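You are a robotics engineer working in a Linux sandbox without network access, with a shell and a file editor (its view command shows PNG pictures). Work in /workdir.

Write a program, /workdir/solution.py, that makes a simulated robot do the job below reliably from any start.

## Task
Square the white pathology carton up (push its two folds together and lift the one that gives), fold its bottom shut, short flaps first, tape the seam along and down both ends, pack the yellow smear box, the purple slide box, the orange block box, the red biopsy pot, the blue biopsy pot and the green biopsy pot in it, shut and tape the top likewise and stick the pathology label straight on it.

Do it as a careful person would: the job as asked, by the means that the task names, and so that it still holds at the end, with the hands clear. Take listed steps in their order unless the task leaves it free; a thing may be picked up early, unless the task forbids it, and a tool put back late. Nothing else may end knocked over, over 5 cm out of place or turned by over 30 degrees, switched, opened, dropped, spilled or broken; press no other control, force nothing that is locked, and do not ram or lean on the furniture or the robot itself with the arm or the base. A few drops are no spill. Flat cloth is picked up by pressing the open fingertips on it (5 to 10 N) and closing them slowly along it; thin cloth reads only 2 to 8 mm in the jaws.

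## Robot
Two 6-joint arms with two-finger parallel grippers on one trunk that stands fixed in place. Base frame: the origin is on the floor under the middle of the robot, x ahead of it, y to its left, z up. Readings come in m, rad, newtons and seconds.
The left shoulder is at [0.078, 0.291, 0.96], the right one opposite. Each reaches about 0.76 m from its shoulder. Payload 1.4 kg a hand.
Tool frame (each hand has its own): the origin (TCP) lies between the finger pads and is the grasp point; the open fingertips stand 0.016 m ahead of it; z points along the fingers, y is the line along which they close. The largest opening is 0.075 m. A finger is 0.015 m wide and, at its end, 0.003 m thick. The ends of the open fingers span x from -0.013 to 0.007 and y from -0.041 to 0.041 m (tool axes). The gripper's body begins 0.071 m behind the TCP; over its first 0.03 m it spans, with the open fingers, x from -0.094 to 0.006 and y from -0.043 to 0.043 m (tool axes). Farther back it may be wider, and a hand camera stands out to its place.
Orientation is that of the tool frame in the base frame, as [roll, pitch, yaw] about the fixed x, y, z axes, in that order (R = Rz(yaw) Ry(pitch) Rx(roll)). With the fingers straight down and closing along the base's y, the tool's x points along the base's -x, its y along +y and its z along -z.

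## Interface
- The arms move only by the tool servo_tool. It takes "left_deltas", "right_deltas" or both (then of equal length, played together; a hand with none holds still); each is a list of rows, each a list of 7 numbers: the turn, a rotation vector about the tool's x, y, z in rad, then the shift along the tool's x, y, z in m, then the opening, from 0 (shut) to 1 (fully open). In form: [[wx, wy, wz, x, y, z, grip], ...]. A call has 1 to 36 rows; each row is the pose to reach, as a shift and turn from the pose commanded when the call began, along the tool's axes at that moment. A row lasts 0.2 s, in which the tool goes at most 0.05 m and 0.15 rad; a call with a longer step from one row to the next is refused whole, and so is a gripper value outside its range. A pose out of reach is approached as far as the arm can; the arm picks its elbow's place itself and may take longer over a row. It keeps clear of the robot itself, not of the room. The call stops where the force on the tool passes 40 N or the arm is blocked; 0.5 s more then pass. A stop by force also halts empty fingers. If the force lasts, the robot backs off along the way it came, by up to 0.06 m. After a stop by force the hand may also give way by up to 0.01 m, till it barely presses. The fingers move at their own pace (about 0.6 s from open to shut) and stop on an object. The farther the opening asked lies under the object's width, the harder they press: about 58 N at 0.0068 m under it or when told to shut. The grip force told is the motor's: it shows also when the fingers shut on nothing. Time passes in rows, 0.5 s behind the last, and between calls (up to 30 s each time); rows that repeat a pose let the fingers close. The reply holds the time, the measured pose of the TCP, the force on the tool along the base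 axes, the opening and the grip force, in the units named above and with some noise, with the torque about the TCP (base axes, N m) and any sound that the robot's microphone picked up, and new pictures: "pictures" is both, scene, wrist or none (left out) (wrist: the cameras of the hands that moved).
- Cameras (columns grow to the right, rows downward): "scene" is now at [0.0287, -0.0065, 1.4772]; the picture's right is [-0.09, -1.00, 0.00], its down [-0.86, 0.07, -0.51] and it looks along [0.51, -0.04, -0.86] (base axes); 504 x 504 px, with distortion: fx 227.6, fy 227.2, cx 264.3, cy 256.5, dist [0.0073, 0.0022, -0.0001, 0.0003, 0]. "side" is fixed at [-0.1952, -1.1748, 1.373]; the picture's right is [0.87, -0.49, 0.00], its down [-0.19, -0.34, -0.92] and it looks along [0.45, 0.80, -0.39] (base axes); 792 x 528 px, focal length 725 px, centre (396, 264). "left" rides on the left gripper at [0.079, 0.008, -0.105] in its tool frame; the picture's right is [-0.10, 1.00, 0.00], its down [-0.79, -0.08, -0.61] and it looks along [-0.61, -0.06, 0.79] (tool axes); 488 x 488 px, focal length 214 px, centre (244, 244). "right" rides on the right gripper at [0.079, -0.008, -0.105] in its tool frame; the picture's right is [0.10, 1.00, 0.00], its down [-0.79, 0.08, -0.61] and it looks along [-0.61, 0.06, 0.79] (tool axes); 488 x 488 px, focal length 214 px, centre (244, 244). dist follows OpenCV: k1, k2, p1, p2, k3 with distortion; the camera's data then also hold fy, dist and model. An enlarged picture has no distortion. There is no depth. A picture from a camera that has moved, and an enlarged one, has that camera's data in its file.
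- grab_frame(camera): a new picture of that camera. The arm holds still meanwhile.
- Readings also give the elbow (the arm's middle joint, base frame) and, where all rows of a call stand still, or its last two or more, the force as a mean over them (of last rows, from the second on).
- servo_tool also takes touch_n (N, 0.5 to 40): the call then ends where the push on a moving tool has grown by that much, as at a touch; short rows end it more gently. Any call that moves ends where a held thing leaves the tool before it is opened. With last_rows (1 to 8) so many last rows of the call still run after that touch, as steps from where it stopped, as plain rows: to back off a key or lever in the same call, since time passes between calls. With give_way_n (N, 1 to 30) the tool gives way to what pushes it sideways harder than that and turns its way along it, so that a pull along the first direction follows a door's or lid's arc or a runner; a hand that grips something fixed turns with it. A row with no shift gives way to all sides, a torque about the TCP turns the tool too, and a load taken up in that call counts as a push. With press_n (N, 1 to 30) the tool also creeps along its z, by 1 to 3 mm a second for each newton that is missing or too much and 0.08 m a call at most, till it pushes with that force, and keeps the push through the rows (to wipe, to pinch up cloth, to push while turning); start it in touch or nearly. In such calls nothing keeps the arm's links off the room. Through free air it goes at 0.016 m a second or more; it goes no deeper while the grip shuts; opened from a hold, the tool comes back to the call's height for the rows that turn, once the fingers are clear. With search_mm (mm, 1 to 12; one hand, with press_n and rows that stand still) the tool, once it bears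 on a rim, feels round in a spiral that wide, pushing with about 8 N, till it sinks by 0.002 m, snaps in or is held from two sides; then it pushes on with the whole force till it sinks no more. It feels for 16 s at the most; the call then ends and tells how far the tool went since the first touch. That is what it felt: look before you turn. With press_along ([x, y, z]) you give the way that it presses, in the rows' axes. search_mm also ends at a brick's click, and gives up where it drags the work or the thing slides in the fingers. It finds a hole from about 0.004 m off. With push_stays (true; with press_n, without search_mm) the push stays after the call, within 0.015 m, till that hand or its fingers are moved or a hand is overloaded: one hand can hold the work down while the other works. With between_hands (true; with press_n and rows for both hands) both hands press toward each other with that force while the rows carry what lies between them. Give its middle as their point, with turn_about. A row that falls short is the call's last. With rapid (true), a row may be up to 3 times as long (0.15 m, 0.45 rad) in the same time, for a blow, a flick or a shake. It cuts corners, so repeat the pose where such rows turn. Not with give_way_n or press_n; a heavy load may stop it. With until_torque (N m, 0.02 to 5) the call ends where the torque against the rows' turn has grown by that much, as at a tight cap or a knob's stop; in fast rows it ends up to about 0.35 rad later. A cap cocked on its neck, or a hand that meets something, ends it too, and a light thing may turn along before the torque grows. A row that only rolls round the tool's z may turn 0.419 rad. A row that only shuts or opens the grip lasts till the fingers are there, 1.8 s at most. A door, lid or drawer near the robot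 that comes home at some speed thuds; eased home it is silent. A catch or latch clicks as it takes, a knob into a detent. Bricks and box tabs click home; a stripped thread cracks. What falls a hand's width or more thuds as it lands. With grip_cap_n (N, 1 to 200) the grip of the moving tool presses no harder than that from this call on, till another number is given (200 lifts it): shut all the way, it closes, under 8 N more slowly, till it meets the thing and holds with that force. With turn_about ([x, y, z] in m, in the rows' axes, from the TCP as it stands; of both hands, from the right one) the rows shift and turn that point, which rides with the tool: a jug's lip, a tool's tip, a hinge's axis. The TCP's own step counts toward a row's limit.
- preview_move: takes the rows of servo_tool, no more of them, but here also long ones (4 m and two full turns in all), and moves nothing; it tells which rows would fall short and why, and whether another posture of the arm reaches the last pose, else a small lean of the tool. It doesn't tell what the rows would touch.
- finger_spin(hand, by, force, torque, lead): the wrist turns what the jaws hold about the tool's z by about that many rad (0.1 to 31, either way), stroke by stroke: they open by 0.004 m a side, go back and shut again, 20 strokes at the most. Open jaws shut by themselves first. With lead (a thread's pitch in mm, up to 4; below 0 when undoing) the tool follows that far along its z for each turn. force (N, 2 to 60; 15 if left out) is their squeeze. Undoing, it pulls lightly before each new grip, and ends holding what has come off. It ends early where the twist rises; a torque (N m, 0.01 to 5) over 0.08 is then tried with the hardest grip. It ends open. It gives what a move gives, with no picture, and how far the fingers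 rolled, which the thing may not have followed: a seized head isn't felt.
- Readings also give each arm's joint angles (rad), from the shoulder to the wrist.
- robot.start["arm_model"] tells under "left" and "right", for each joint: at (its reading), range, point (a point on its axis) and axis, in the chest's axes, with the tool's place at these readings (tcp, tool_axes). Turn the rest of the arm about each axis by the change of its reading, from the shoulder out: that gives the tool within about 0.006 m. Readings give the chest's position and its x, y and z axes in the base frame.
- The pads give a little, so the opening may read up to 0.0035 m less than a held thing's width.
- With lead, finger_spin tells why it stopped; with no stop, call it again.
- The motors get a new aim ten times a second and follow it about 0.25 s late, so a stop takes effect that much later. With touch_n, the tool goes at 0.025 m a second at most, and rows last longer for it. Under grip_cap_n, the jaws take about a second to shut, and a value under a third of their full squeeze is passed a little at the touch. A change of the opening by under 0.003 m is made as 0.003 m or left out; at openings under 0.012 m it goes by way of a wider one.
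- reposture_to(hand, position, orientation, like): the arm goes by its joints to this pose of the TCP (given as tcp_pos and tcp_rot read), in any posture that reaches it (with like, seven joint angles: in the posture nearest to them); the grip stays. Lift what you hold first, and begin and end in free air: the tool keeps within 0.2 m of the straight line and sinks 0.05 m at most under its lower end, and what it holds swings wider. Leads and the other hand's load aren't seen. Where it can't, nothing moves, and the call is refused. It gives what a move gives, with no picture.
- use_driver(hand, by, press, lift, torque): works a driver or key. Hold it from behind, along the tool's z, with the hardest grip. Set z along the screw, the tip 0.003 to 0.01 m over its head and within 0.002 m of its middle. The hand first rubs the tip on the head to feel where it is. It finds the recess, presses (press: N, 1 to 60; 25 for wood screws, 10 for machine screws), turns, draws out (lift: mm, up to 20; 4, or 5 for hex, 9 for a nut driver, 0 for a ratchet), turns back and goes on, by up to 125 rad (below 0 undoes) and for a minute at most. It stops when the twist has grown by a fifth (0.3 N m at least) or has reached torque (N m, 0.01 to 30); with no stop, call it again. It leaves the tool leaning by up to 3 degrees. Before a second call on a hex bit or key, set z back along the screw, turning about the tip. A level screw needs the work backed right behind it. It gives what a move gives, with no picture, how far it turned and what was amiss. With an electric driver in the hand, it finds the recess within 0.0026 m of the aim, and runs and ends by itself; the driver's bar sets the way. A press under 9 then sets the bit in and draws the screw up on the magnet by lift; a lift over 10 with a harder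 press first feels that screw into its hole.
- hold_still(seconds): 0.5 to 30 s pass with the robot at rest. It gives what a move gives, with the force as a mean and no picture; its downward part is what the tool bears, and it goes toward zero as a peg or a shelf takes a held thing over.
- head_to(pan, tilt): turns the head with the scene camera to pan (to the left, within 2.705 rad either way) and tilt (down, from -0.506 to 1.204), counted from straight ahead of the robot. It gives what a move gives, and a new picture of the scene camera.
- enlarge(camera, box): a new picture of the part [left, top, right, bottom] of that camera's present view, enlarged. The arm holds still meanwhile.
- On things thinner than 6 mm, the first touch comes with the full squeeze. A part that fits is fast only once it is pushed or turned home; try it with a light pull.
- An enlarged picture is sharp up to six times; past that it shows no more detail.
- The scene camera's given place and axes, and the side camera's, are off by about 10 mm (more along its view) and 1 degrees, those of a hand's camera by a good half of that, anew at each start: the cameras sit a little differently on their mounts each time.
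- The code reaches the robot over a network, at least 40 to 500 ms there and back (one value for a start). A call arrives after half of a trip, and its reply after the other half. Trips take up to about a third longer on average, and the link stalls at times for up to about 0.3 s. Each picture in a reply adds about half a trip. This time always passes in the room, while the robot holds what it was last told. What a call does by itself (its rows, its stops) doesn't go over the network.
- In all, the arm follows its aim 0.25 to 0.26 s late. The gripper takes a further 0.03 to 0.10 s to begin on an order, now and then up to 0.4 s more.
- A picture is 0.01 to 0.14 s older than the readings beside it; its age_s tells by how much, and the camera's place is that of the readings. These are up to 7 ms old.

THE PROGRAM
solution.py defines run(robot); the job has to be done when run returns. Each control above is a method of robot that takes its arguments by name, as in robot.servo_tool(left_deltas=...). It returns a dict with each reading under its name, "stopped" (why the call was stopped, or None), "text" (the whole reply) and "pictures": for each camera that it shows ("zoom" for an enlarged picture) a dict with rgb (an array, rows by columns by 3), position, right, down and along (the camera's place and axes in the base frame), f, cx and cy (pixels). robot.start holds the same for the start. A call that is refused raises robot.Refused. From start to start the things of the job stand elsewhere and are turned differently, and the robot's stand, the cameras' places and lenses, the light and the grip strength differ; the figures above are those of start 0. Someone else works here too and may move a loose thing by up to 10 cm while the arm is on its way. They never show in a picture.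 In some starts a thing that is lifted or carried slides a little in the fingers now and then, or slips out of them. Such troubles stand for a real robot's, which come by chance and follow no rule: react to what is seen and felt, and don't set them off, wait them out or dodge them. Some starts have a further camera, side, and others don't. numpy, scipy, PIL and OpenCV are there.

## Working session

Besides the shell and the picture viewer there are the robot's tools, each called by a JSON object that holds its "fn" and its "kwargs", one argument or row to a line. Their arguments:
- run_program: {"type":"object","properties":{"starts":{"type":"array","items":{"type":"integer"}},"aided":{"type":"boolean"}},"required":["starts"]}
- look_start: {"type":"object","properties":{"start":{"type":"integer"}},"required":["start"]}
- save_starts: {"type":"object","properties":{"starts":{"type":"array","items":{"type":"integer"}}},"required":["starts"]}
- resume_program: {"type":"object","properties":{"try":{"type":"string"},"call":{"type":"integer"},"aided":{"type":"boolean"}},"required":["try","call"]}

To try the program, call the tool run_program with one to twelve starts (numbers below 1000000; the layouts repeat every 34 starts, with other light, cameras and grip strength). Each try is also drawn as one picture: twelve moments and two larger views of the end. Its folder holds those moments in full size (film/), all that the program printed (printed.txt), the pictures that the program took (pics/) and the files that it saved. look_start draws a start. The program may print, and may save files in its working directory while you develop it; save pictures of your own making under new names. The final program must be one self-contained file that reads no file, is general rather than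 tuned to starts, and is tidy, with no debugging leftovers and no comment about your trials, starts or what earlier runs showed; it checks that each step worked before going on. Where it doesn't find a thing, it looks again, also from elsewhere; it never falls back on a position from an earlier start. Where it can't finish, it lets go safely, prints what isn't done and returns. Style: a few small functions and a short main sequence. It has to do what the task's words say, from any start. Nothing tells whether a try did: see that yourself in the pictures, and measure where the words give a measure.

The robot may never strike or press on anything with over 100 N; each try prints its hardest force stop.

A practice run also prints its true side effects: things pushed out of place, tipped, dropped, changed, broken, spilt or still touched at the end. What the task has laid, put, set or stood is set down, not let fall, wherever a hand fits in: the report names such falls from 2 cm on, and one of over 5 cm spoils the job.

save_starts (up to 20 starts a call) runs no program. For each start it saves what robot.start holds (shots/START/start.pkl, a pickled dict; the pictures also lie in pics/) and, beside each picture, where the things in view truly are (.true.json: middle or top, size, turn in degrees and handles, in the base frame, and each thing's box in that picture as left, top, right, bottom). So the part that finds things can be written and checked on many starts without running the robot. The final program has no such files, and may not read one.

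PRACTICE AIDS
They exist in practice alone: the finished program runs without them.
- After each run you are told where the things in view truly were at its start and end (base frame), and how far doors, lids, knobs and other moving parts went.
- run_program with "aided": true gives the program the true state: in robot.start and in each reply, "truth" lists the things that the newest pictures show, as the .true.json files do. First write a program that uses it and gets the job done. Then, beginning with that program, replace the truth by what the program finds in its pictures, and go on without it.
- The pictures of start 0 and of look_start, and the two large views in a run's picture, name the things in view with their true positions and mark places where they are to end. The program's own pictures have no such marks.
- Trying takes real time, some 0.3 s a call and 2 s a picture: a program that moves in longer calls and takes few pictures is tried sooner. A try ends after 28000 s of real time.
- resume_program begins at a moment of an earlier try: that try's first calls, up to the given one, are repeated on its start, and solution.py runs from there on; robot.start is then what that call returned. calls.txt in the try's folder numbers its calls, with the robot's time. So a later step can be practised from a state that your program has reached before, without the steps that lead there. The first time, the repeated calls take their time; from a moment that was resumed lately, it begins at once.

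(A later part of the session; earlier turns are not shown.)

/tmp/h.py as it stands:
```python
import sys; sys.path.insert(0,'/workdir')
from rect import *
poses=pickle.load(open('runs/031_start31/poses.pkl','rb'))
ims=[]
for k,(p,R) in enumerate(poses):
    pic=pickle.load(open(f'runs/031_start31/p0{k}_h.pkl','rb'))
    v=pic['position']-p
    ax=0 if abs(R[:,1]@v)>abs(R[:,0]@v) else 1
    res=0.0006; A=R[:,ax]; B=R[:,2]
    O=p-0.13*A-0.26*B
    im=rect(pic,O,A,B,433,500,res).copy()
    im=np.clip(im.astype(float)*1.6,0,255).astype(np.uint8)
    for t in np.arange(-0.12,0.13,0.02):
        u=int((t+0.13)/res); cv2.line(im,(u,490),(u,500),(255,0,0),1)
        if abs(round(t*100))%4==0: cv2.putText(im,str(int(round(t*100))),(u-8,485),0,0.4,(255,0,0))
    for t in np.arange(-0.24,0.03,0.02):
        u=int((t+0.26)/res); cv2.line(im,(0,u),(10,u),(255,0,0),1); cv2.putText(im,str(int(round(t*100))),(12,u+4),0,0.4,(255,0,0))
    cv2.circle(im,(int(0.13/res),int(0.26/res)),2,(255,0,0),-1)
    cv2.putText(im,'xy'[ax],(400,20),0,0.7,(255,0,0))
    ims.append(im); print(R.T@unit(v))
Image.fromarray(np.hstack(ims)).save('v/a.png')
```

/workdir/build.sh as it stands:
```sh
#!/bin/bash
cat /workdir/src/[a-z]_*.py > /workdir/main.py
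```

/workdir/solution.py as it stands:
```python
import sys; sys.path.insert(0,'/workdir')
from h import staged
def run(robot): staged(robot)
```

```bash
cd /workdir && ls && cat go.sh && cat merge.sh && wc -l src/*.py && ls runs | tail -20
```

```text
__pycache__
body.py
build.sh
cnt
collect.py
conf.json
dev.py
dry.sh
e1.py
e2.py
e3.py
e4.py
e5.py
e6.py
ed.py
fake
go.sh
h.py
kin.py
lay.py
main.py
merge.sh
mkfake.py
mot.py
off.py
old_src12
old_src13
old_src14
old_src15
old_src16
old_src17
old_src19
old_src7
old_src8
pics
rect.py
resume.txt
rp.py
runs
s1.py
s10.py
s2.py
s3.py
s4.py
s5.py
s6.py
s7.py
s8.py
s9.py
safe_104.py
sheet.sh
sheetn.sh
shots
solution.py
src
stale
start0
t1.py
t10.py
t11.py
t12.py
t13.py
t14.py
t15.py
t16.py
t17.py
t18.py
t19.py
t2.py
t20.py
t21.py
t22.py
t23.py
t24.py
t25.py
t26.py
t27.py
t28.py
t29.py
t3.py
t30.py
t31.py
t32.py
t33.py
t4.py
t5.py
t6.py
t7.py
t8.py
t9.py
tools_m.py
use.sh
v
vt.py
#!/bin/bash
# go.sh "runs/N stage"|"" until "talk,stages" [start|all]: build, configure the dev stub, dry run; ONLY=a,b picks the steps
cd /workdir; ./build.sh; export OMP_NUM_THREADS=1 OPENBLAS_NUM_THREADS=1
printf "import sys; sys.path.insert(0,'/workdir')\nfrom h import staged\ndef run(robot): staged(robot)\n" > solution.py
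python - "$1" "$2" "$3" "$ONLY" <<'Q'
import sys,json; json.dump({'from':sys.argv[1],'until':sys.argv[2],'talk':sys.argv[3].split(','),'only':[s for s in sys.argv[4].split(',') if s]},open('/workdir/conf.json','w'))
Q
[ "$4" = none ] || python h.py $4 2>&1 | tail -${TAIL:-36} | cut -c1-${CUT:-220}
#!/bin/bash
# writes the self-contained solution.py from src/
cd /workdir; cat src/[a-y]_*.py | grep -v -E '^\s*dev\(' > solution.py; python -m pyflakes solution.py 2>/dev/null; python -c "import solution"; wc -l solution.py
   496 src/a_motion.py
   150 src/b_eyes.py
   613 src/b_scene.py
   483 src/c_job.py
   210 src/d_tape.py
   190 src/e_pack.py
   109 src/f_label.py
    50 src/y_job.py
    40 src/z_main.py
  2341 total
113_start124
113_start129
113_start130
113_start131
113_start132
114_start132
115_start1000
115_start1001
115_start1002
115_start1003
115_start1004
115_start1005
115_start1006
115_start1007
115_start1008
115_start1009
115_start1010
115_start1011
116_start1009
117_start1009
```

```bash
cd /workdir && cat src/z_main.py && cat src/y_job.py && cat src/f_label.py
```

```text
NAMES = 'survey calL calR square stand shorts gunturn longs tape tipover stand2 yellow purple orange red swap shift blue green shorts2 longs2 tape2 turn gunback stick rub'.split()
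STEPS = [(name, lambda bot, scene, step=step: persist(bot, scene, *step)) for name, step in zip(NAMES, sum(JOB.values(), []))]


def labeltest(bot, scene):
    for k in range(3):
        bot.tries = k
        take_label(bot, scene)
        bot.park()
        if not scene.shows_label():
            dev('retry', Trouble(f'label taken at try {k}'))
            return
    dev('retry', Trouble('label never taken'))


def droptest(bot, scene):
    """dev only: let things fall askew on purpose, to practise setting them right"""
    chance = np.random.default_rng(int(scene.box.top[0] * 1e5))
    arm = bot.arm['left']
    for name in chance.permutation(list(ITEMS))[:4]:
        name = str(name)
        try:
            take_item(bot, scene, name)
            other = min((k for k in ITEMS if k != name), key=lambda k: np.linalg.norm(scene.items[k].top - arm.at))
            with contextlib.suppress(NoWay):
                if 'pot' in name:
                    bot.go('left', arm.goal + 0.01 * Z, turn(np.radians(chance.uniform(55, 65)) * arm.R[:, 1]) @ arm.R)
                else:
                    bot.go('left', arm.goal + chance.uniform(0.5, 0.7) * (scene.items[other].top - scene.items[name].top) * [1, 1, 0], yawed(chance.uniform(-60, 60)) @ arm.R)
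            arm.drop()
            bot.release('left', 1)
            bot.go('left', arm.goal + 0.03 * Z)
            dev('say', '\nDROPPED ' + name)
            persist(bot, scene, lambda bot, scene: recover_item(bot, scene, name))
            dev('retry', Trouble(f'{name} level, tilt {bot.T[name].get("tilt")}'))
        except Trouble as trouble:
            dev('retry', trouble)
            withdraw(bot)


# ---------------------------------------------------------------- the job

def survey(bot, scene):
    bot.park()
    scene.calibrate()
    scene.survey()


def calibrate(bot, scene, h):
    scene.calibrate_hand(h)


TRIES = 8
MISHAPS = Trouble, ValueError, IndexError, cv2.error
CONTENTS = [(pack, name) for name in ITEMS]
JOB = {'finding the things': [(survey,), (calibrate, 'left'), (calibrate, 'right')],
       'squaring the carton up': [(square_up,), (stand_up, UPTURNED)],
       'shutting and taping the bottom': [(fold_short_flaps,), (turn_gun,), (fold_long_flaps,), (tape,)],
       'packing': [(tip_over,), (stand_up, UPRIGHT), *CONTENTS[:4], (swap_ends,), (shift_box, FOLDING.moved(0, 0, 0, -8)), *CONTENTS[4:]],
       'shutting and taping the top': [(fold_short_flaps,), (fold_long_flaps,), (tape,), (turn_box,), (return_gun,)],
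       'labelling': [(stick_label,), (rub_label,)]}


def persist(bot, scene, step, *details):
    """Do a step; when it does not work, withdraw and begin it again."""
    for attempt in range(TRIES):
        bot.tries = attempt
        try:
            return step(bot, scene, *details)
        except MISHAPS as trouble:
            dev('retry', trouble)
            with contextlib.suppress(*MISHAPS):
                withdraw(bot)
            if attempt == TRIES - 1:
                raise


def run(robot):
    bot = Bot(robot)
    scene = Scene(bot)
    for k, steps in enumerate(JOB.values()):
        try:
            for step in steps:
                persist(bot, scene, *step)
        except MISHAPS as trouble:
            print(f'Stopped: {trouble}. Not done:', ', '.join(list(JOB)[k:]))
            return
    print('Done.')


# ---------------------------------------------------------------- the label

LABEL_U = -0.034


def label_grip(along, bend, slant):
    """Tool frame that pinches the end of a label, slanting in from its left, and bends that end up."""
    ahead, up = cosd(bend) * along - sind(bend) * Z, sind(bend) * along + cosd(bend) * Z
    z = cosd(slant) * ahead - sind(slant) * np.cross(Z, along)
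    return frame(z, np.cross(up, z))


def take_label(bot, scene):
    """Pinch the label's free end, as flat as the arm can, and peel it off."""
    arm = bot.arm['right']

    def way_in(label):
        for most, bend, slant in itertools.product((1e-4, 0.003, 0.006), (40, 48, 56, 64, 72), (10, 0, 22)):
            R = label_grip(label.U, bend, slant)
            p = label.at(0.014 * cosd(bend) + 0.018 * sind(bend) - 0.057, 0, 0.018 * cosd(bend) - 0.014 * sind(bend))
            way = [(p - back * R[:, 2] + up * Z, R, 0.8) for back, up in ((0.04, 0.03), (0.03, 0), (0, 0))]
            postures = (arm.posture(*pose[:2], most) for pose in way + [(p + 0.13 * Z + 0.03 * label.U, R)])
            if all(q is not None and arm.chain.slack(q) + 20 * most > 0.08 and bot.clearance('right', q, 0.8, ['feeder']) > 0.005 for q in postures):
                dev('say', 'bend', bend, slant, most)
                scene.slant = slant
                return way
        raise Trouble('the label is out of reach')

    arm.drop()
    bot.park()
    arm.tip = TIP
    label = approach(bot, scene.find_label, lambda label: {'right': way_in(label)[0]},
                     lambda: scene.close_up(scene.hand_view('right'), label_wire, scene.label))
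    bot.move({'right': way_in(label)[1:]}, speed=0.05)
    bot.settle('right')
    dev('peek', 'at', arm.at, 0.16, 'side')
    bot.go('right', grip=0.35, grip_cap_n=200)
    bot.go('right', arm.goal + 0.009 * Z, rest=2)
    bot.go('right', arm.goal + 0.003 * Z, grip=0, rest=5)
    dev('peek', 'shut', arm.at, 0.16, 'side')
    bot.go('right', arm.goal + 0.118 * Z + 0.03 * label.U, speed=0.05)
    dev('peek', 'up', arm.at - 0.03 * Z, 0.2, 'side')
    across, _, along = turn([0, np.radians(scene.slant), 0]).T
    arm.take(0, NO_PUSH, beads(*[(TIP + side * across, TIP + side * across + 0.1 * along, 0.015) for side in (-0.03, 0.03)]))


def over_label(place):
    return place.at(0, 0, 0.03), lean(-place.U, -place.V, 32), 0


def press_label(bot, place):
    """Press the shut left fingertips on a place of the label."""
    bot.arm['left'].tip = TIP
    bot.travel('left', *over_label(place))
    bot.settle('left')
    bot.move({'left': [(place.at(0, 0, 0.002),), (None, None, None, -7 * Z)]}, speed=0.04)


def leave_label(bot):
    bot.move({'left': [(None, None, None, NO_PUSH), (bot.arm['left'].goal + 0.05 * Z,)]}, speed=0.06)
    bot.park()


def stick_label(bot, scene):
    """Set the label's far end on the near flap and hold it there, lower the rest and draw the fingers out from under it."""
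    arm = bot.arm['right']

    def laid(box, slope, up=0):
        return box.at(LABEL_U, 0.057 - 0.099 * cosd(slope), 0.004 + 0.099 * sind(slope) + up), label_grip(box.V, 45, scene.slant), 0

    fresh = not bot.tries or scene.shows_label()
    if fresh:
        take_label(bot, scene)
    elif not len(arm.cargo):
        return
    box = approach(bot, scene.find_box, lambda box: {'right': laid(box, 52, 0.025)})
    with arm.bare():
        shift, twist = scene.sight_label(arm.goal, box.V, 52)
    if fresh and not shift.any():
        raise Unseen('the label is not seen in the hand')
    arm.drop()
    dev('say', shift, twist, str(bot.T['pathology label']))
    way = [(p - shift, turn(-twist) @ R) for p, R, _ in [laid(box, 52, 0.012)] + [laid(box, slope) for slope in (52, 40, 28, 16, 6)]]
    bot.move({'right': way[:1]}, speed=0.05)
    bot.settle('right', within=0.0015, tries=3)
    bot.move({'right': way[1:-1]}, speed=0.03)
    press_label(bot, box.moved(LABEL_U, 0.038, 0.0025, 90))
    bot.move({'right': way[-1:]}, speed=0.03)
    dev('peek', 'laid', box.top, 0.3, 'side')
    bot.go('right', grip=0.25, rest=4)
    out = arm.goal - 0.035 * unit(arm.R[:, 2] * [1, 1, 0])
    bot.move({'right': [(out,), (out + 0.04 * Z,)]}, speed=0.04)
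    leave_label(bot)


def rub_label(bot, scene):
    """Press the label on in its middle, then rub it all over with the fingertips."""
    bot.use(TIP)
    label = approach(bot, scene.find_stuck_label, lambda label: {'left': over_label(label)})
    press_label(bot, label)
    strokes = [(-0.05, 0), (0.05, 0)] + [(u * way, v) for v, way in ((0.026, 1), (0.009, -1), (-0.009, 1), (-0.026, -1)) for u in (0.05, -0.05)]
    bot.move({'left': [(label.at(u, v, 0.002),) for u, v in strokes]}, speed=0.04)
    dev('peek', 'rubbed', label.top, 0.3, 'side')
    leave_label(bot)
    if abs(wrap(scene.find_stuck_label().angle - scene.box.angle - 90)) > 5:
        raise Trouble('the label is not straight')
    dev('say', str(bot.T['pathology label']))
```

```bash
cd /workdir && cat src/a_motion.py
```

```text
"""Squares a flat carton up, shuts and tapes its bottom, packs it, shuts and tapes its top and labels it."""
import contextlib
import copy
import itertools

import cv2
import numpy as np
from scipy.optimize import least_squares
from scipy.spatial.transform import Rotation

HANDS = ('left', 'right')
ENDS = (('left', 1), ('right', -1))
TABLE = 0.74
Z = np.array([0., 0., 1.])
NO_PUSH = np.zeros(3)


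class Trouble(Exception):
    """A step did not work."""


class Unseen(Trouble):
    """A thing is not seen, or not as it should be."""


class NoWay(Trouble):
    """A hand cannot get to a pose."""


class Stopped(Trouble):
    """The robot has cut a move short."""


# ---------------------------------------------------------------- geometry

def sind(a):
    return np.sin(np.radians(a))


def cosd(a):
    return np.cos(np.radians(a))


def unit(v):
    return np.asarray(v, float) / np.linalg.norm(v)


def bearing(v):
    return np.degrees(np.arctan2(v[1], v[0]))


def wrap(a, period=360):
    return (a + period / 2) % period - period / 2


def turn(v):
    return Rotation.from_rotvec(v).as_matrix()


def turn_of(R):
    return Rotation.from_matrix(R).as_rotvec()


def yawed(a):
    return turn(np.radians(a) * Z)


def frame(z, x):
    z = unit(z)
    x = unit(x - z * (x @ z))
    return np.column_stack([x, np.cross(z, x), z])


def lean(ahead, side, pitch, tilt=0):
    """Tool frame that points down, pitched toward ahead and tilted toward side, with its camera behind."""
    return frame(sind(pitch) * ahead + cosd(pitch) * (sind(tilt) * side - cosd(tilt) * Z), -ahead)


def grid(*lines):
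    return np.stack(np.meshgrid(*lines), -1).reshape(-1, len(lines))


def beads(*segments):
    """Spheres (x, y, z, radius) along segments (start, end, radius)."""
    rows = [np.r_[p, r] for a, b, r in segments
            for p in np.linspace(a, b, 2 + int(np.linalg.norm(np.subtract(b, a)) / max(r, 0.012)))]
    return np.array(rows).reshape(-1, 4)


def distance(points, block):
    """Signed distance of points from a block (centre, axes, half sizes)."""
    centre, axes, half = block
    d = np.abs((points - centre) @ axes) - half
    return np.linalg.norm(np.maximum(d, 0), axis=-1) + np.minimum(d.max(-1), 0)


# ---------------------------------------------------------------- arms

class Chain:
    """Kinematics of one arm."""
    USED = [0, 1, 3, 4, 5, 6]
    SHY = np.array([1, 1, 14, 1, 1, 1])  # A straight elbow does not bend again.

    def __init__(self, start, name):
        model, chest = start['arm_model'][name], np.array(start['chest position'])
        self.zero = np.array(model['at'])[self.USED]
        self.low, self.high = np.array(model['range'])[self.USED].T
        self.points = np.array(model['point'])[self.USED] + chest
        self.axes = np.array([unit(a) for a in np.array(model['axis'])[self.USED]])
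        self.cross = np.array([np.cross(np.eye(3), a) for a in self.axes])
        self.tcp = np.array(model['tcp']) + chest
        self.tool = Rotation.from_matrix(np.array(model['tool_axes']).T).as_matrix()

    def links(self, q):
        """Tool place and frame, joint places and joint axes, for one posture or many."""
        d = (np.asarray(q) - self.zero)[..., None, None]
        turns = np.eye(3) + np.sin(d) * self.cross + (1 - np.cos(d)) * (self.cross @ self.cross)
        R, t = np.broadcast_to(np.eye(3), d.shape[:-3] + (3, 3)), 0
        points, axes = [], []
        for k, (p, a) in enumerate(zip(self.points, self.axes)):
            points.append(R @ p + t)
            axes.append(R @ a)
            R = R @ turns[..., k, :, :]
            t = points[-1] - R @ p
        return R @ self.tcp + t, R @ self.tool, np.stack(points, -2), np.stack(axes, -2)

    def pose(self, q):
        return self.links(q)[:2]

    def jacobian(self, q):
        p, _, points, axes = self.links(q)
        return np.vstack([np.cross(axes, p - points).T, axes.T])

    def near(self, p, R, q, rounds=40, tip=NO_PUSH, margin=0):
        """The posture next to q that comes nearest to a pose of the tip, and by how much it misses; the turn gives way first."""
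        low, high = self.low + margin * self.SHY, self.high - margin
        for _ in range(rounds):
            p0, R0, points, axes = self.links(q)
            p0 = p0 + R0 @ tip
            miss = np.r_[p - p0, 0.03 * turn_of(R @ R0.T)]
            J = np.vstack([np.cross(axes, p0 - points).T, 0.03 * axes.T])
            for _ in range(3):
                step = J.T @ np.linalg.solve(J @ J.T + 2e-5 * np.eye(6), miss)
                free = np.where(step > 0, q < high, q > low) | (step == 0)
                if free.all():
                    break
                J *= free
            q = np.clip(q + step * 0.4 / max(0.4, np.abs(step).max()), low, high)
            if np.abs(step).max() < 1e-4:
                break
        return q, np.linalg.norm(miss)

    def solve(self, p, R, tip=NO_PUSH, most=1e-4):
        """A posture for a pose of the tip, or None."""
        facing = np.radians(bearing(p - R @ (tip + [0.044, 0, 0.15]) - self.points[0])) * self.axes[0][2]
        found = []
        for roll in (0, -1.6, 1.6):
            found.append(self.near(p, R, np.array([facing, 0.4, 1.4, 0.6, 1.57, roll]), 25, tip, 0.04))
            if found[-1][1] < 1e-4:
                break
        q, miss = min(found, key=lambda result: result[1])
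        return q if miss < most else None

    def slack(self, q):
        return np.minimum(q - self.low, self.high - q).min()


class Arm:
    """One arm: where its tip is wanted, how hard it is to push, and the command that makes the soft joints do so.
    told is the arm as its readings and commands have it; chain is the arm with the offsets of its joints and its base."""
    MISS = 0.008
    STIFFNESS = np.array([80., 80., 80., 10., 10., 10.])
    FRICTION, DRAG = np.array([[0.0045, 0.0078, 0.006, 0.0195, 0.0195, 0.016], [0.001, 0.002, 0.0023, 0.0057, 0.004, 0.004]])
    SAG = np.array([0, -0.0038, -0.0036, 0, 0, 0])
    PALM = beads(*[((x, -0.028, -0.086), (x, 0.028, -0.086), 0.017) for x in (-0.079, -0.044, -0.009)],
                 ((-0.044, 0, -0.125), (-0.044, 0, -0.17), 0.036),
                 ((0.085, 0, -0.108), (0.085, 0, -0.108), 0.022), ((0.085, 0, -0.108), (-0.01, 0, -0.14), 0.008))
    FINGER = beads(((0.004, 0.001, 0.014), (0.002, 0.007, -0.015), 0.003), ((0.002, 0.007, -0.015), (-0.004, 0.015, -0.06), 0.009),
                   ((-0.011, 0.001, 0.014), (-0.036, 0.005, -0.017), 0.003), ((-0.036, 0.005, -0.017), (-0.083, 0.008, -0.056), 0.006),
                   ((-0.02, 0.015, -0.035), (-0.055, 0.015, -0.058), 0.01))

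    def __init__(self, name, start):
        self.name = name
        self.told, self.chain = Chain(start, name), Chain(start, name)
        self.limits = np.array([self.told.low + 0.028 * Chain.SHY, self.told.high - 0.035])
        self.grip = 1.0
        self.tip = np.zeros(3)
        self.read(start)
        self.sent = self.reading
        self.restart()
        self.drop()

    def read(self, reply):
        self.reading = np.array(reply[self.name + '_tcp_pos']), Rotation.from_euler('xyz', reply[self.name + '_tcp_rot']).as_matrix()
        self.q = self.told.near(*self.reading, np.array(reply[self.name + '_joint angles'])[Chain.USED], 5)[0]
        self.pos, self.rot = self.chain.pose(self.q)
        self.width = reply[self.name + '_gripper_width']

    def restart(self):
        self.p, self.R = self.pos, self.rot
        self.wanted = self.turned = self.q
        self.push = NO_PUSH
        self.way, self.bend, self.trim, self.friction = np.zeros((4, 6))

    def correct(self, offsets, shift):
        self.chain.zero, self.chain.points, self.chain.tcp = self.told.zero - offsets, self.told.points + shift, self.told.tcp + shift
        (self.pos, self.rot), (self.p, self.R) = self.chain.pose(self.q), self.chain.pose(self.wanted)

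    def take(self, weight, centre, shape):
        self.weight, self.centre, self.cargo = weight, np.asarray(centre, float), shape
        self.source, self.span = (self.p, self.R), self.width

    def drop(self):
        self.take(0.0, NO_PUSH, beads())

    @contextlib.contextmanager
    def bare(self):
        """Leave what the hand holds out of its body for a while."""
        cargo, self.cargo = self.cargo, beads()
        try:
            yield
        finally:
            self.cargo = cargo

    @property
    def at(self):
        return self.pos + self.rot @ self.tip

    @property
    def goal(self):
        return self.p + self.R @ self.tip

    def holds(self, width):
        return abs(self.width - width) < 0.006

    def error(self):
        return np.linalg.norm(self.at - self.goal) + 0.1 * np.linalg.norm(turn_of(self.rot @ self.R.T))

    def posture(self, p, R, most=1e-4):
        return self.chain.solve(p, R, self.tip, most)

    def reaches(self, *poses):
        return all(self.posture(*pose[:2]) is not None for pose in poses)

    def softness(self, way):
        """How far the tool's command has to lead for each newton that the tip pushes this way."""
        J = self.chain.jacobian(self.wanted)
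        return np.linalg.norm(J[:3] @ (J.T @ np.r_[way, np.cross(self.R @ self.tip, way)] / self.STIFFNESS))

    def lead(self):
        return self.way * self.friction + self.bend

    def command(self):
        return (*self.told.pose(np.clip(self.wanted + self.lead() + self.trim, *self.limits)), self.grip)

    def aim(self, q, grip, push):
        """The joints give under the push and the load, and their friction grows with all that they bear."""
        self.p, self.R, points, axes = self.chain.links(q)
        self.wanted, self.grip, self.push = q, grip, push

        def torque(place, force, joints=6):
            return (np.cross(place - points, force) * axes).sum(1) * (np.arange(6) < joints)

        pushing, lifting = torque(self.goal, push), torque(self.p + self.R @ self.centre, self.weight * Z)
        own = (torque(points[1:3].mean(0), 15 * Z, 2) + torque(points[2:4].mean(0), 12 * Z, 3) + torque(points[4], 6 * Z, 4)
               + torque(self.p - self.R @ [0.03, 0, 0.1], 8 * Z))
        self.bend = (pushing + lifting) / self.STIFFNESS + self.SAG
        self.friction = self.FRICTION + self.DRAG * np.abs(pushing + lifting + own)
        urge = q + 0.15 * pushing / self.STIFFNESS
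        turns = np.abs(urge - self.turned) > 0.0015
        self.way = np.where(turns, np.sign(urge - self.turned), self.way)
        self.turned = np.where(turns | ((urge - self.turned) * self.way > 0), urge, self.turned)
        return self.command()

    def reach(self, p, R, grip, push):
        q, miss = self.chain.near(p, R, self.wanted, tip=self.tip, margin=0.04)
        dev('miss', self.name, miss)
        if miss > self.MISS:
            raise NoWay(f'the {self.name} hand cannot reach {np.round(p, 3)}')
        return self.aim(q, grip, push)

    def learn(self, normal=None):
        """Trim the command by what is left of the error; in touch with a face, take the face's place as felt."""
        if normal is not None:
            self.p = self.p + normal * ((self.at - self.goal) @ normal)
            before, self.wanted = self.wanted, self.chain.near(self.p, self.R, self.wanted)[0]
            self.turned = self.turned + self.wanted - before
        error = self.wanted - self.q
        trim = self.trim + error * np.where(error * self.way > 0, 0.9, 0.4)
        self.way = np.where(np.abs(error) > 0.003, np.sign(error), self.way)
        least, most = self.limits - self.wanted - self.lead()
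        self.trim = np.clip(trim, np.minimum(least, 0), np.maximum(most, 0))
        return self.command()

    def body(self, q, grip=None):
        """Centres and radii of spheres that cover the hand, its load and the arm; the upper arm's come last."""
        p, R, points, _ = self.chain.links(q)
        finger = self.FINGER + [0, 0.0375 * (self.grip if grip is None else grip), 0, 0]
        hand = np.vstack([finger, finger * [1, -1, 1, 1], self.PALM, self.cargo])
        centres, radii = [p[..., None, :] + hand[:, :3] @ np.swapaxes(R, -1, -2)], [hand[:, 3]]
        for k, count, radius in ((3, 3, 0.046), (2, 7, 0.042), (1, 6, 0.04)):
            t = np.linspace(0, 1, count)[:, None]
            centres.append(points[..., k + 1, None, :] * (1 - t) + points[..., k, None, :] * t)
            radii.append(np.full(count, radius))
        return np.concatenate(centres, -2), np.concatenate(radii)


class Bot:
    """Both arms, and the things that their free moves go round."""

    def __init__(self, robot):
        self.robot, self.last, self.tries = robot, robot.start, 0
        self.arm = {h: Arm(h, robot.start) for h in HANDS}
        level = np.eye(3)
        self.things = {'table': ([0.7, 0, TABLE - 0.1], level, [0.53, 1.2, 0.1]),
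                       'platform': ([0.0426, 0, 0.819], level, [0.1216, 0.4354, 0.035]),
                       'mast': ([-0.02, 0, 1.2], level, [0.07, 0.07, 0.4]), 'head': ([0, 0, 1.5], level, [0.13, 0.13, 0.13])}

    def call(self, name, **arguments):
        try:
            reply = getattr(self.robot, name)(**arguments)
        except self.robot.Refused as refusal:
            raise Trouble(str(refusal)) from refusal
        if 'left_tcp_pos' in reply:
            self.last = reply
            for arm in self.arm.values():
                arm.read(reply)
        return reply

    def heard(self, sound):
        return any(line.startswith('heard') and sound in line for line in self.last['text'].split('\n'))

    def play(self, rows, **options):
        """Send rows of commanded poses (p, R, grip), in as many calls as they need; a long first step is divided."""
        firsts = [(self.arm[h].sent, poses[0]) for h, poses in rows.items()]
        n = 1 + int(max(max(np.linalg.norm(b[0] - a[0]) / 0.13, np.linalg.norm(turn_of(a[1].T @ b[1])) / 0.4) for a, b in firsts))
        rows = {h: [(a[0] + t * (b[0] - a[0]), a[1] @ turn(t * turn_of(a[1].T @ b[1])), b[2]) for t in np.arange(1, n) / n] + rows[h]
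                for h, (a, b) in zip(rows, firsts)}
        done, total = 0, max(map(len, rows.values()))
        while done < total:
            deltas = {}
            for h, poses in rows.items():
                p0, R0 = self.arm[h].sent
                deltas[h] = np.array([[*turn_of(R0.T @ R), *(R0.T @ (p - p0)), g] for p, R, g in poses[done:done + 36]])
            n = min(1 + np.argmax(np.r_[np.linalg.norm(d[:-1, :3], axis=1) > 1.8, True]) for d in deltas.values())
            reply = self.call('servo_tool', rapid=True, **{h + '_deltas': d[:n].tolist() for h, d in deltas.items()}, **options)
            done += n
            for h in rows:
                arm = self.arm[h]
                arm.sent = arm.told.pose(arm.q + arm.lead()) if f'{h} hand out of reach' in reply['text'] else rows[h][done - 1][:2]
            if reply['stopped']:
                self.after_stop(rows)
                raise Stopped(reply['stopped'])

    def after_stop(self, moved):
        """A stop makes both hands' commands their measured poses; a hand that was only holding takes up its push again."""
        for h, arm in self.arm.items():
            arm.sent = arm.reading
            if h in moved or not arm.push.any():
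                arm.restart()
        for h, arm in self.arm.items():
            if arm.push.any():
                push, arm.push = arm.push, NO_PUSH
                self.go(h, push=push)

    def move(self, paths, speed=0.15, spin=0.6, rest=1, **options):
        """paths: hand -> waypoints (p, R, grip, push), None or left out for unchanged, passed in step by the hands."""
        rows, arms = {h: [] for h in paths}, {h: copy.copy(self.arm[h]) for h in paths}
        for k in range(max(map(len, paths.values()))):
            legs, n = {}, 1
            for h, way in paths.items():
                arm = arms[h]
                now = (arm.goal, arm.R, arm.grip, arm.push)
                p, R, grip, push = [a if b is None else b for a, b in zip(now, (*way[min(k, len(way) - 1)], None, None, None))]
                legs[h] = now, p - now[0], turn_of(arm.R.T @ R), grip, push - arm.push
                n = max(n, *(np.linalg.norm(legs[h][i]) / most for i, most in ((1, 0.2 * speed), (2, 0.2 * spin), (4, 2))))
            n = int(np.ceil(n - 1e-6))
            for h, (now, shift, twist, grip, more) in legs.items():
                rows[h] += [arms[h].reach(now[0] + shift * t, now[1] @ turn(twist * t), grip, now[3] + more * t)
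                            for t in np.arange(1, n + 1) / n]
        for h in paths:
            vars(self.arm[h]).update(vars(arms[h]))
        self.play({h: r + r[-1:] * rest for h, r in rows.items()}, **options)

    def go(self, h, p=None, R=None, grip=None, push=None, **options):
        self.move({h: [(p, R, grip, push)]}, **options)

    def both(self, steps, **options):
        self.move({h: [step[h] for step in steps] for h in steps[0]}, **options)

    def release(self, h, grip):
        """Open the fingers, and only then lift the cap on their force."""
        self.go(h, grip=grip, rest=2)
        self.go(h, rest=0, grip_cap_n=200)

    def use(self, tip):
        for arm in self.arm.values():
            arm.tip = tip

    def settle(self, *hands, within=0.002, tries=2):
        for _ in range(tries):
            off = [h for h in hands or HANDS if self.arm[h].error() > within]
            if any(self.arm[h].error() > 0.07 for h in off):
                raise Trouble('a hand is held up')
            if off:
                self.play({h: [self.arm[h].learn()] * 2 for h in off})

    def track(self, steps, speed=0.05, within=0.004, most=8):
        """Pass the steps one by one; what a tip falls short by is added to its push, up to most newtons."""
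        extra = {h: NO_PUSH for h in steps[0]}
        for step in steps:
            for _ in range(3):
                self.move({h: [(p, R, g, push + extra[h])] for h, (p, R, g, push) in step.items()}, speed=speed, rest=0)
                short = {h: self.arm[h].goal - self.arm[h].at for h in step}
                for h in step:
                    more = extra[h] + 180 * short[h]
                    extra[h] = more * most / max(np.linalg.norm(more), most)
                if max(map(np.linalg.norm, short.values())) < within:
                    break

    def clearance(self, h, q, grip=None, but=()):
        """The least gap between an arm in these postures and the things, the other arm and its own shoulder."""
        arm, other = self.arm[h], self.arm[HANDS[h == 'left']]
        centres, radii = arm.body(q, grip)
        gaps = [(distance(centres, block) - radii)[..., :-6].min(-1) for name, block in self.things.items() if name not in but]
        for mine, places, sizes in ((slice(None), *other.body(other.wanted)),
                                    (slice(-16), arm.chain.points[1] - np.outer([0, 0.05, 0.1], Z), 0.035)):
            squares = (centres[..., mine, :] ** 2).sum(-1)[..., None] + (places ** 2).sum(-1) - 2 * centres[..., mine, :] @ places.T
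            gaps.append((np.sqrt(np.abs(squares)) - radii[mine, None] - sizes).min((-1, -2)) - 0.015)
        return np.min(gaps, axis=0)

    def leeway(self, h, poses, grip=None, but=()):
        """The least gap round a hand at these poses, less a little where it can hardly reach them; -1 where it cannot."""
        arm = self.arm[h]
        postures = [arm.posture(*pose[:2]) for pose in poses]
        if any(q is None for q in postures):
            return -1
        return min(0.015, self.clearance(h, np.array(postures), grip, ('table', *but)).min()) - 0.05 * max(0, 0.3 - min(map(arm.chain.slack, postures)))

    def route(self, h, goal, grip, but):
        """Postures from the present one to the goal, by way of two others where the straight way is not clear."""
        arm, chance = self.arm[h], np.random.default_rng(self.tries)
        ends = np.array([arm.wanted, goal])
        room = self.clearance(h, ends, grip, but)

        def judged(middle):
            corners = np.vstack([ends[0], middle, ends[1]])
            way = np.vstack([np.linspace(a, b, 2 + int(np.abs(b - a).max() / 0.04))[1:] for a, b in zip(corners, corners[1:])])
            wanted = np.min([np.abs(way - q).max(1) * 0.06 + r - 0.004 for q, r in zip(ends, room)], axis=0).clip(None, 0.03)
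            lack = (wanted - self.clearance(h, way, grip, but)).clip(0)
            cost = 80 * np.linalg.norm(lack) + np.linalg.norm(np.diff(corners, axis=0), axis=1).sum()
            return cost, (lack / np.maximum(wanted, 0.006)).max(), middle, way

        def shifted(shift, back):
            return np.array([arm.chain.near(p + shift - back * R[:, 2], R, q, 8, margin=0.08)[0] for q, p, R in zip(ends, *arm.chain.pose(ends))])

        best = judged(np.linspace(*ends, 4)[1:3])
        for shifts in (grid([0], [0], [0, 0.04, 0.08, 0.14]), grid([-0.08, 0], [-0.09, 0, 0.09], [0.08, 0.14, 0.2])):
            if best[1] > 0.1:
                best = min([best] + [judged(shifted(shift, back)) for shift in shifts for back in (0, 0.05)], key=lambda way: way[0])
        for k in range(1000):
            if best[1] < min(0.1 + k / 1000, 0.6):
                return best[3]
            trial = best[2] + chance.normal(0, chance.choice([0.04, 0.1, 0.25]), 6) * chance.choice([[1, 0], [0, 1], [1, 1]])[:, None]
            best = min(best, judged(np.clip(trial, arm.chain.low + 0.05 * Chain.SHY, arm.chain.high - 0.08)), key=lambda way: way[0])
        raise NoWay(f'the {h} hand finds no free way')

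    def travel(self, h, p, R, grip=None, speed=0.35, but=()):
        """Move a hand's tip through free air to a pose."""
        arm = self.arm[h]
        grip = arm.grip if grip is None else grip
        goal = arm.posture(p, R, arm.MISS)
        if goal is None:
            raise NoWay(f'the {h} hand cannot reach {np.round(p, 3)}')
        dev('miss', h, 0.03 * np.linalg.norm(turn_of(R.T @ arm.chain.pose(goal)[1])))
        self.settle(h, within=0.014)
        arm.trim = np.zeros(6)
        way = np.vstack([arm.wanted, self.route(h, goal, max(grip, arm.grip), but)])
        places, frames = arm.chain.pose(way)
        twists = Rotation.from_matrix(frames[1:] @ frames[:-1].transpose(0, 2, 1)).magnitude()
        lengths = np.max([np.linalg.norm(np.diff(places, axis=0), axis=1), 0.28 * twists, 0.28 * np.abs(np.diff(way, axis=0)).max(1)], axis=0)
        along = np.r_[0, np.cumsum(lengths + 1e-6)]
        n = 2 + int(1.3 * along[-1] / (0.2 * speed))
        t = np.arange(1, n + 1) / n
        marks = along[-1] * (0.5 * t + 0.25 * (1 - np.cos(np.pi * t)))
        rows = [arm.aim(q, grip, NO_PUSH) for q in np.column_stack([np.interp(marks, along, joint) for joint in way.T])]
        self.play({h: rows + rows[-1:]})

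    def park(self, *hands):
        """Put hands aside, out of the head camera's view of the table; if none are named, those that are free."""
        for h, side in ENDS:
            arm, out = self.arm[h], yawed(55 * side)
            place = np.array([0.25, 0.57 * side, 1.0])
            if (h in hands or not (hands or arm.weight or arm.push.any())) and np.linalg.norm(arm.p - place) > 0.01:
                R = lean(out[:, 0], out[:, 1], 15)
                self.travel(h, place + R @ arm.tip, R)
```

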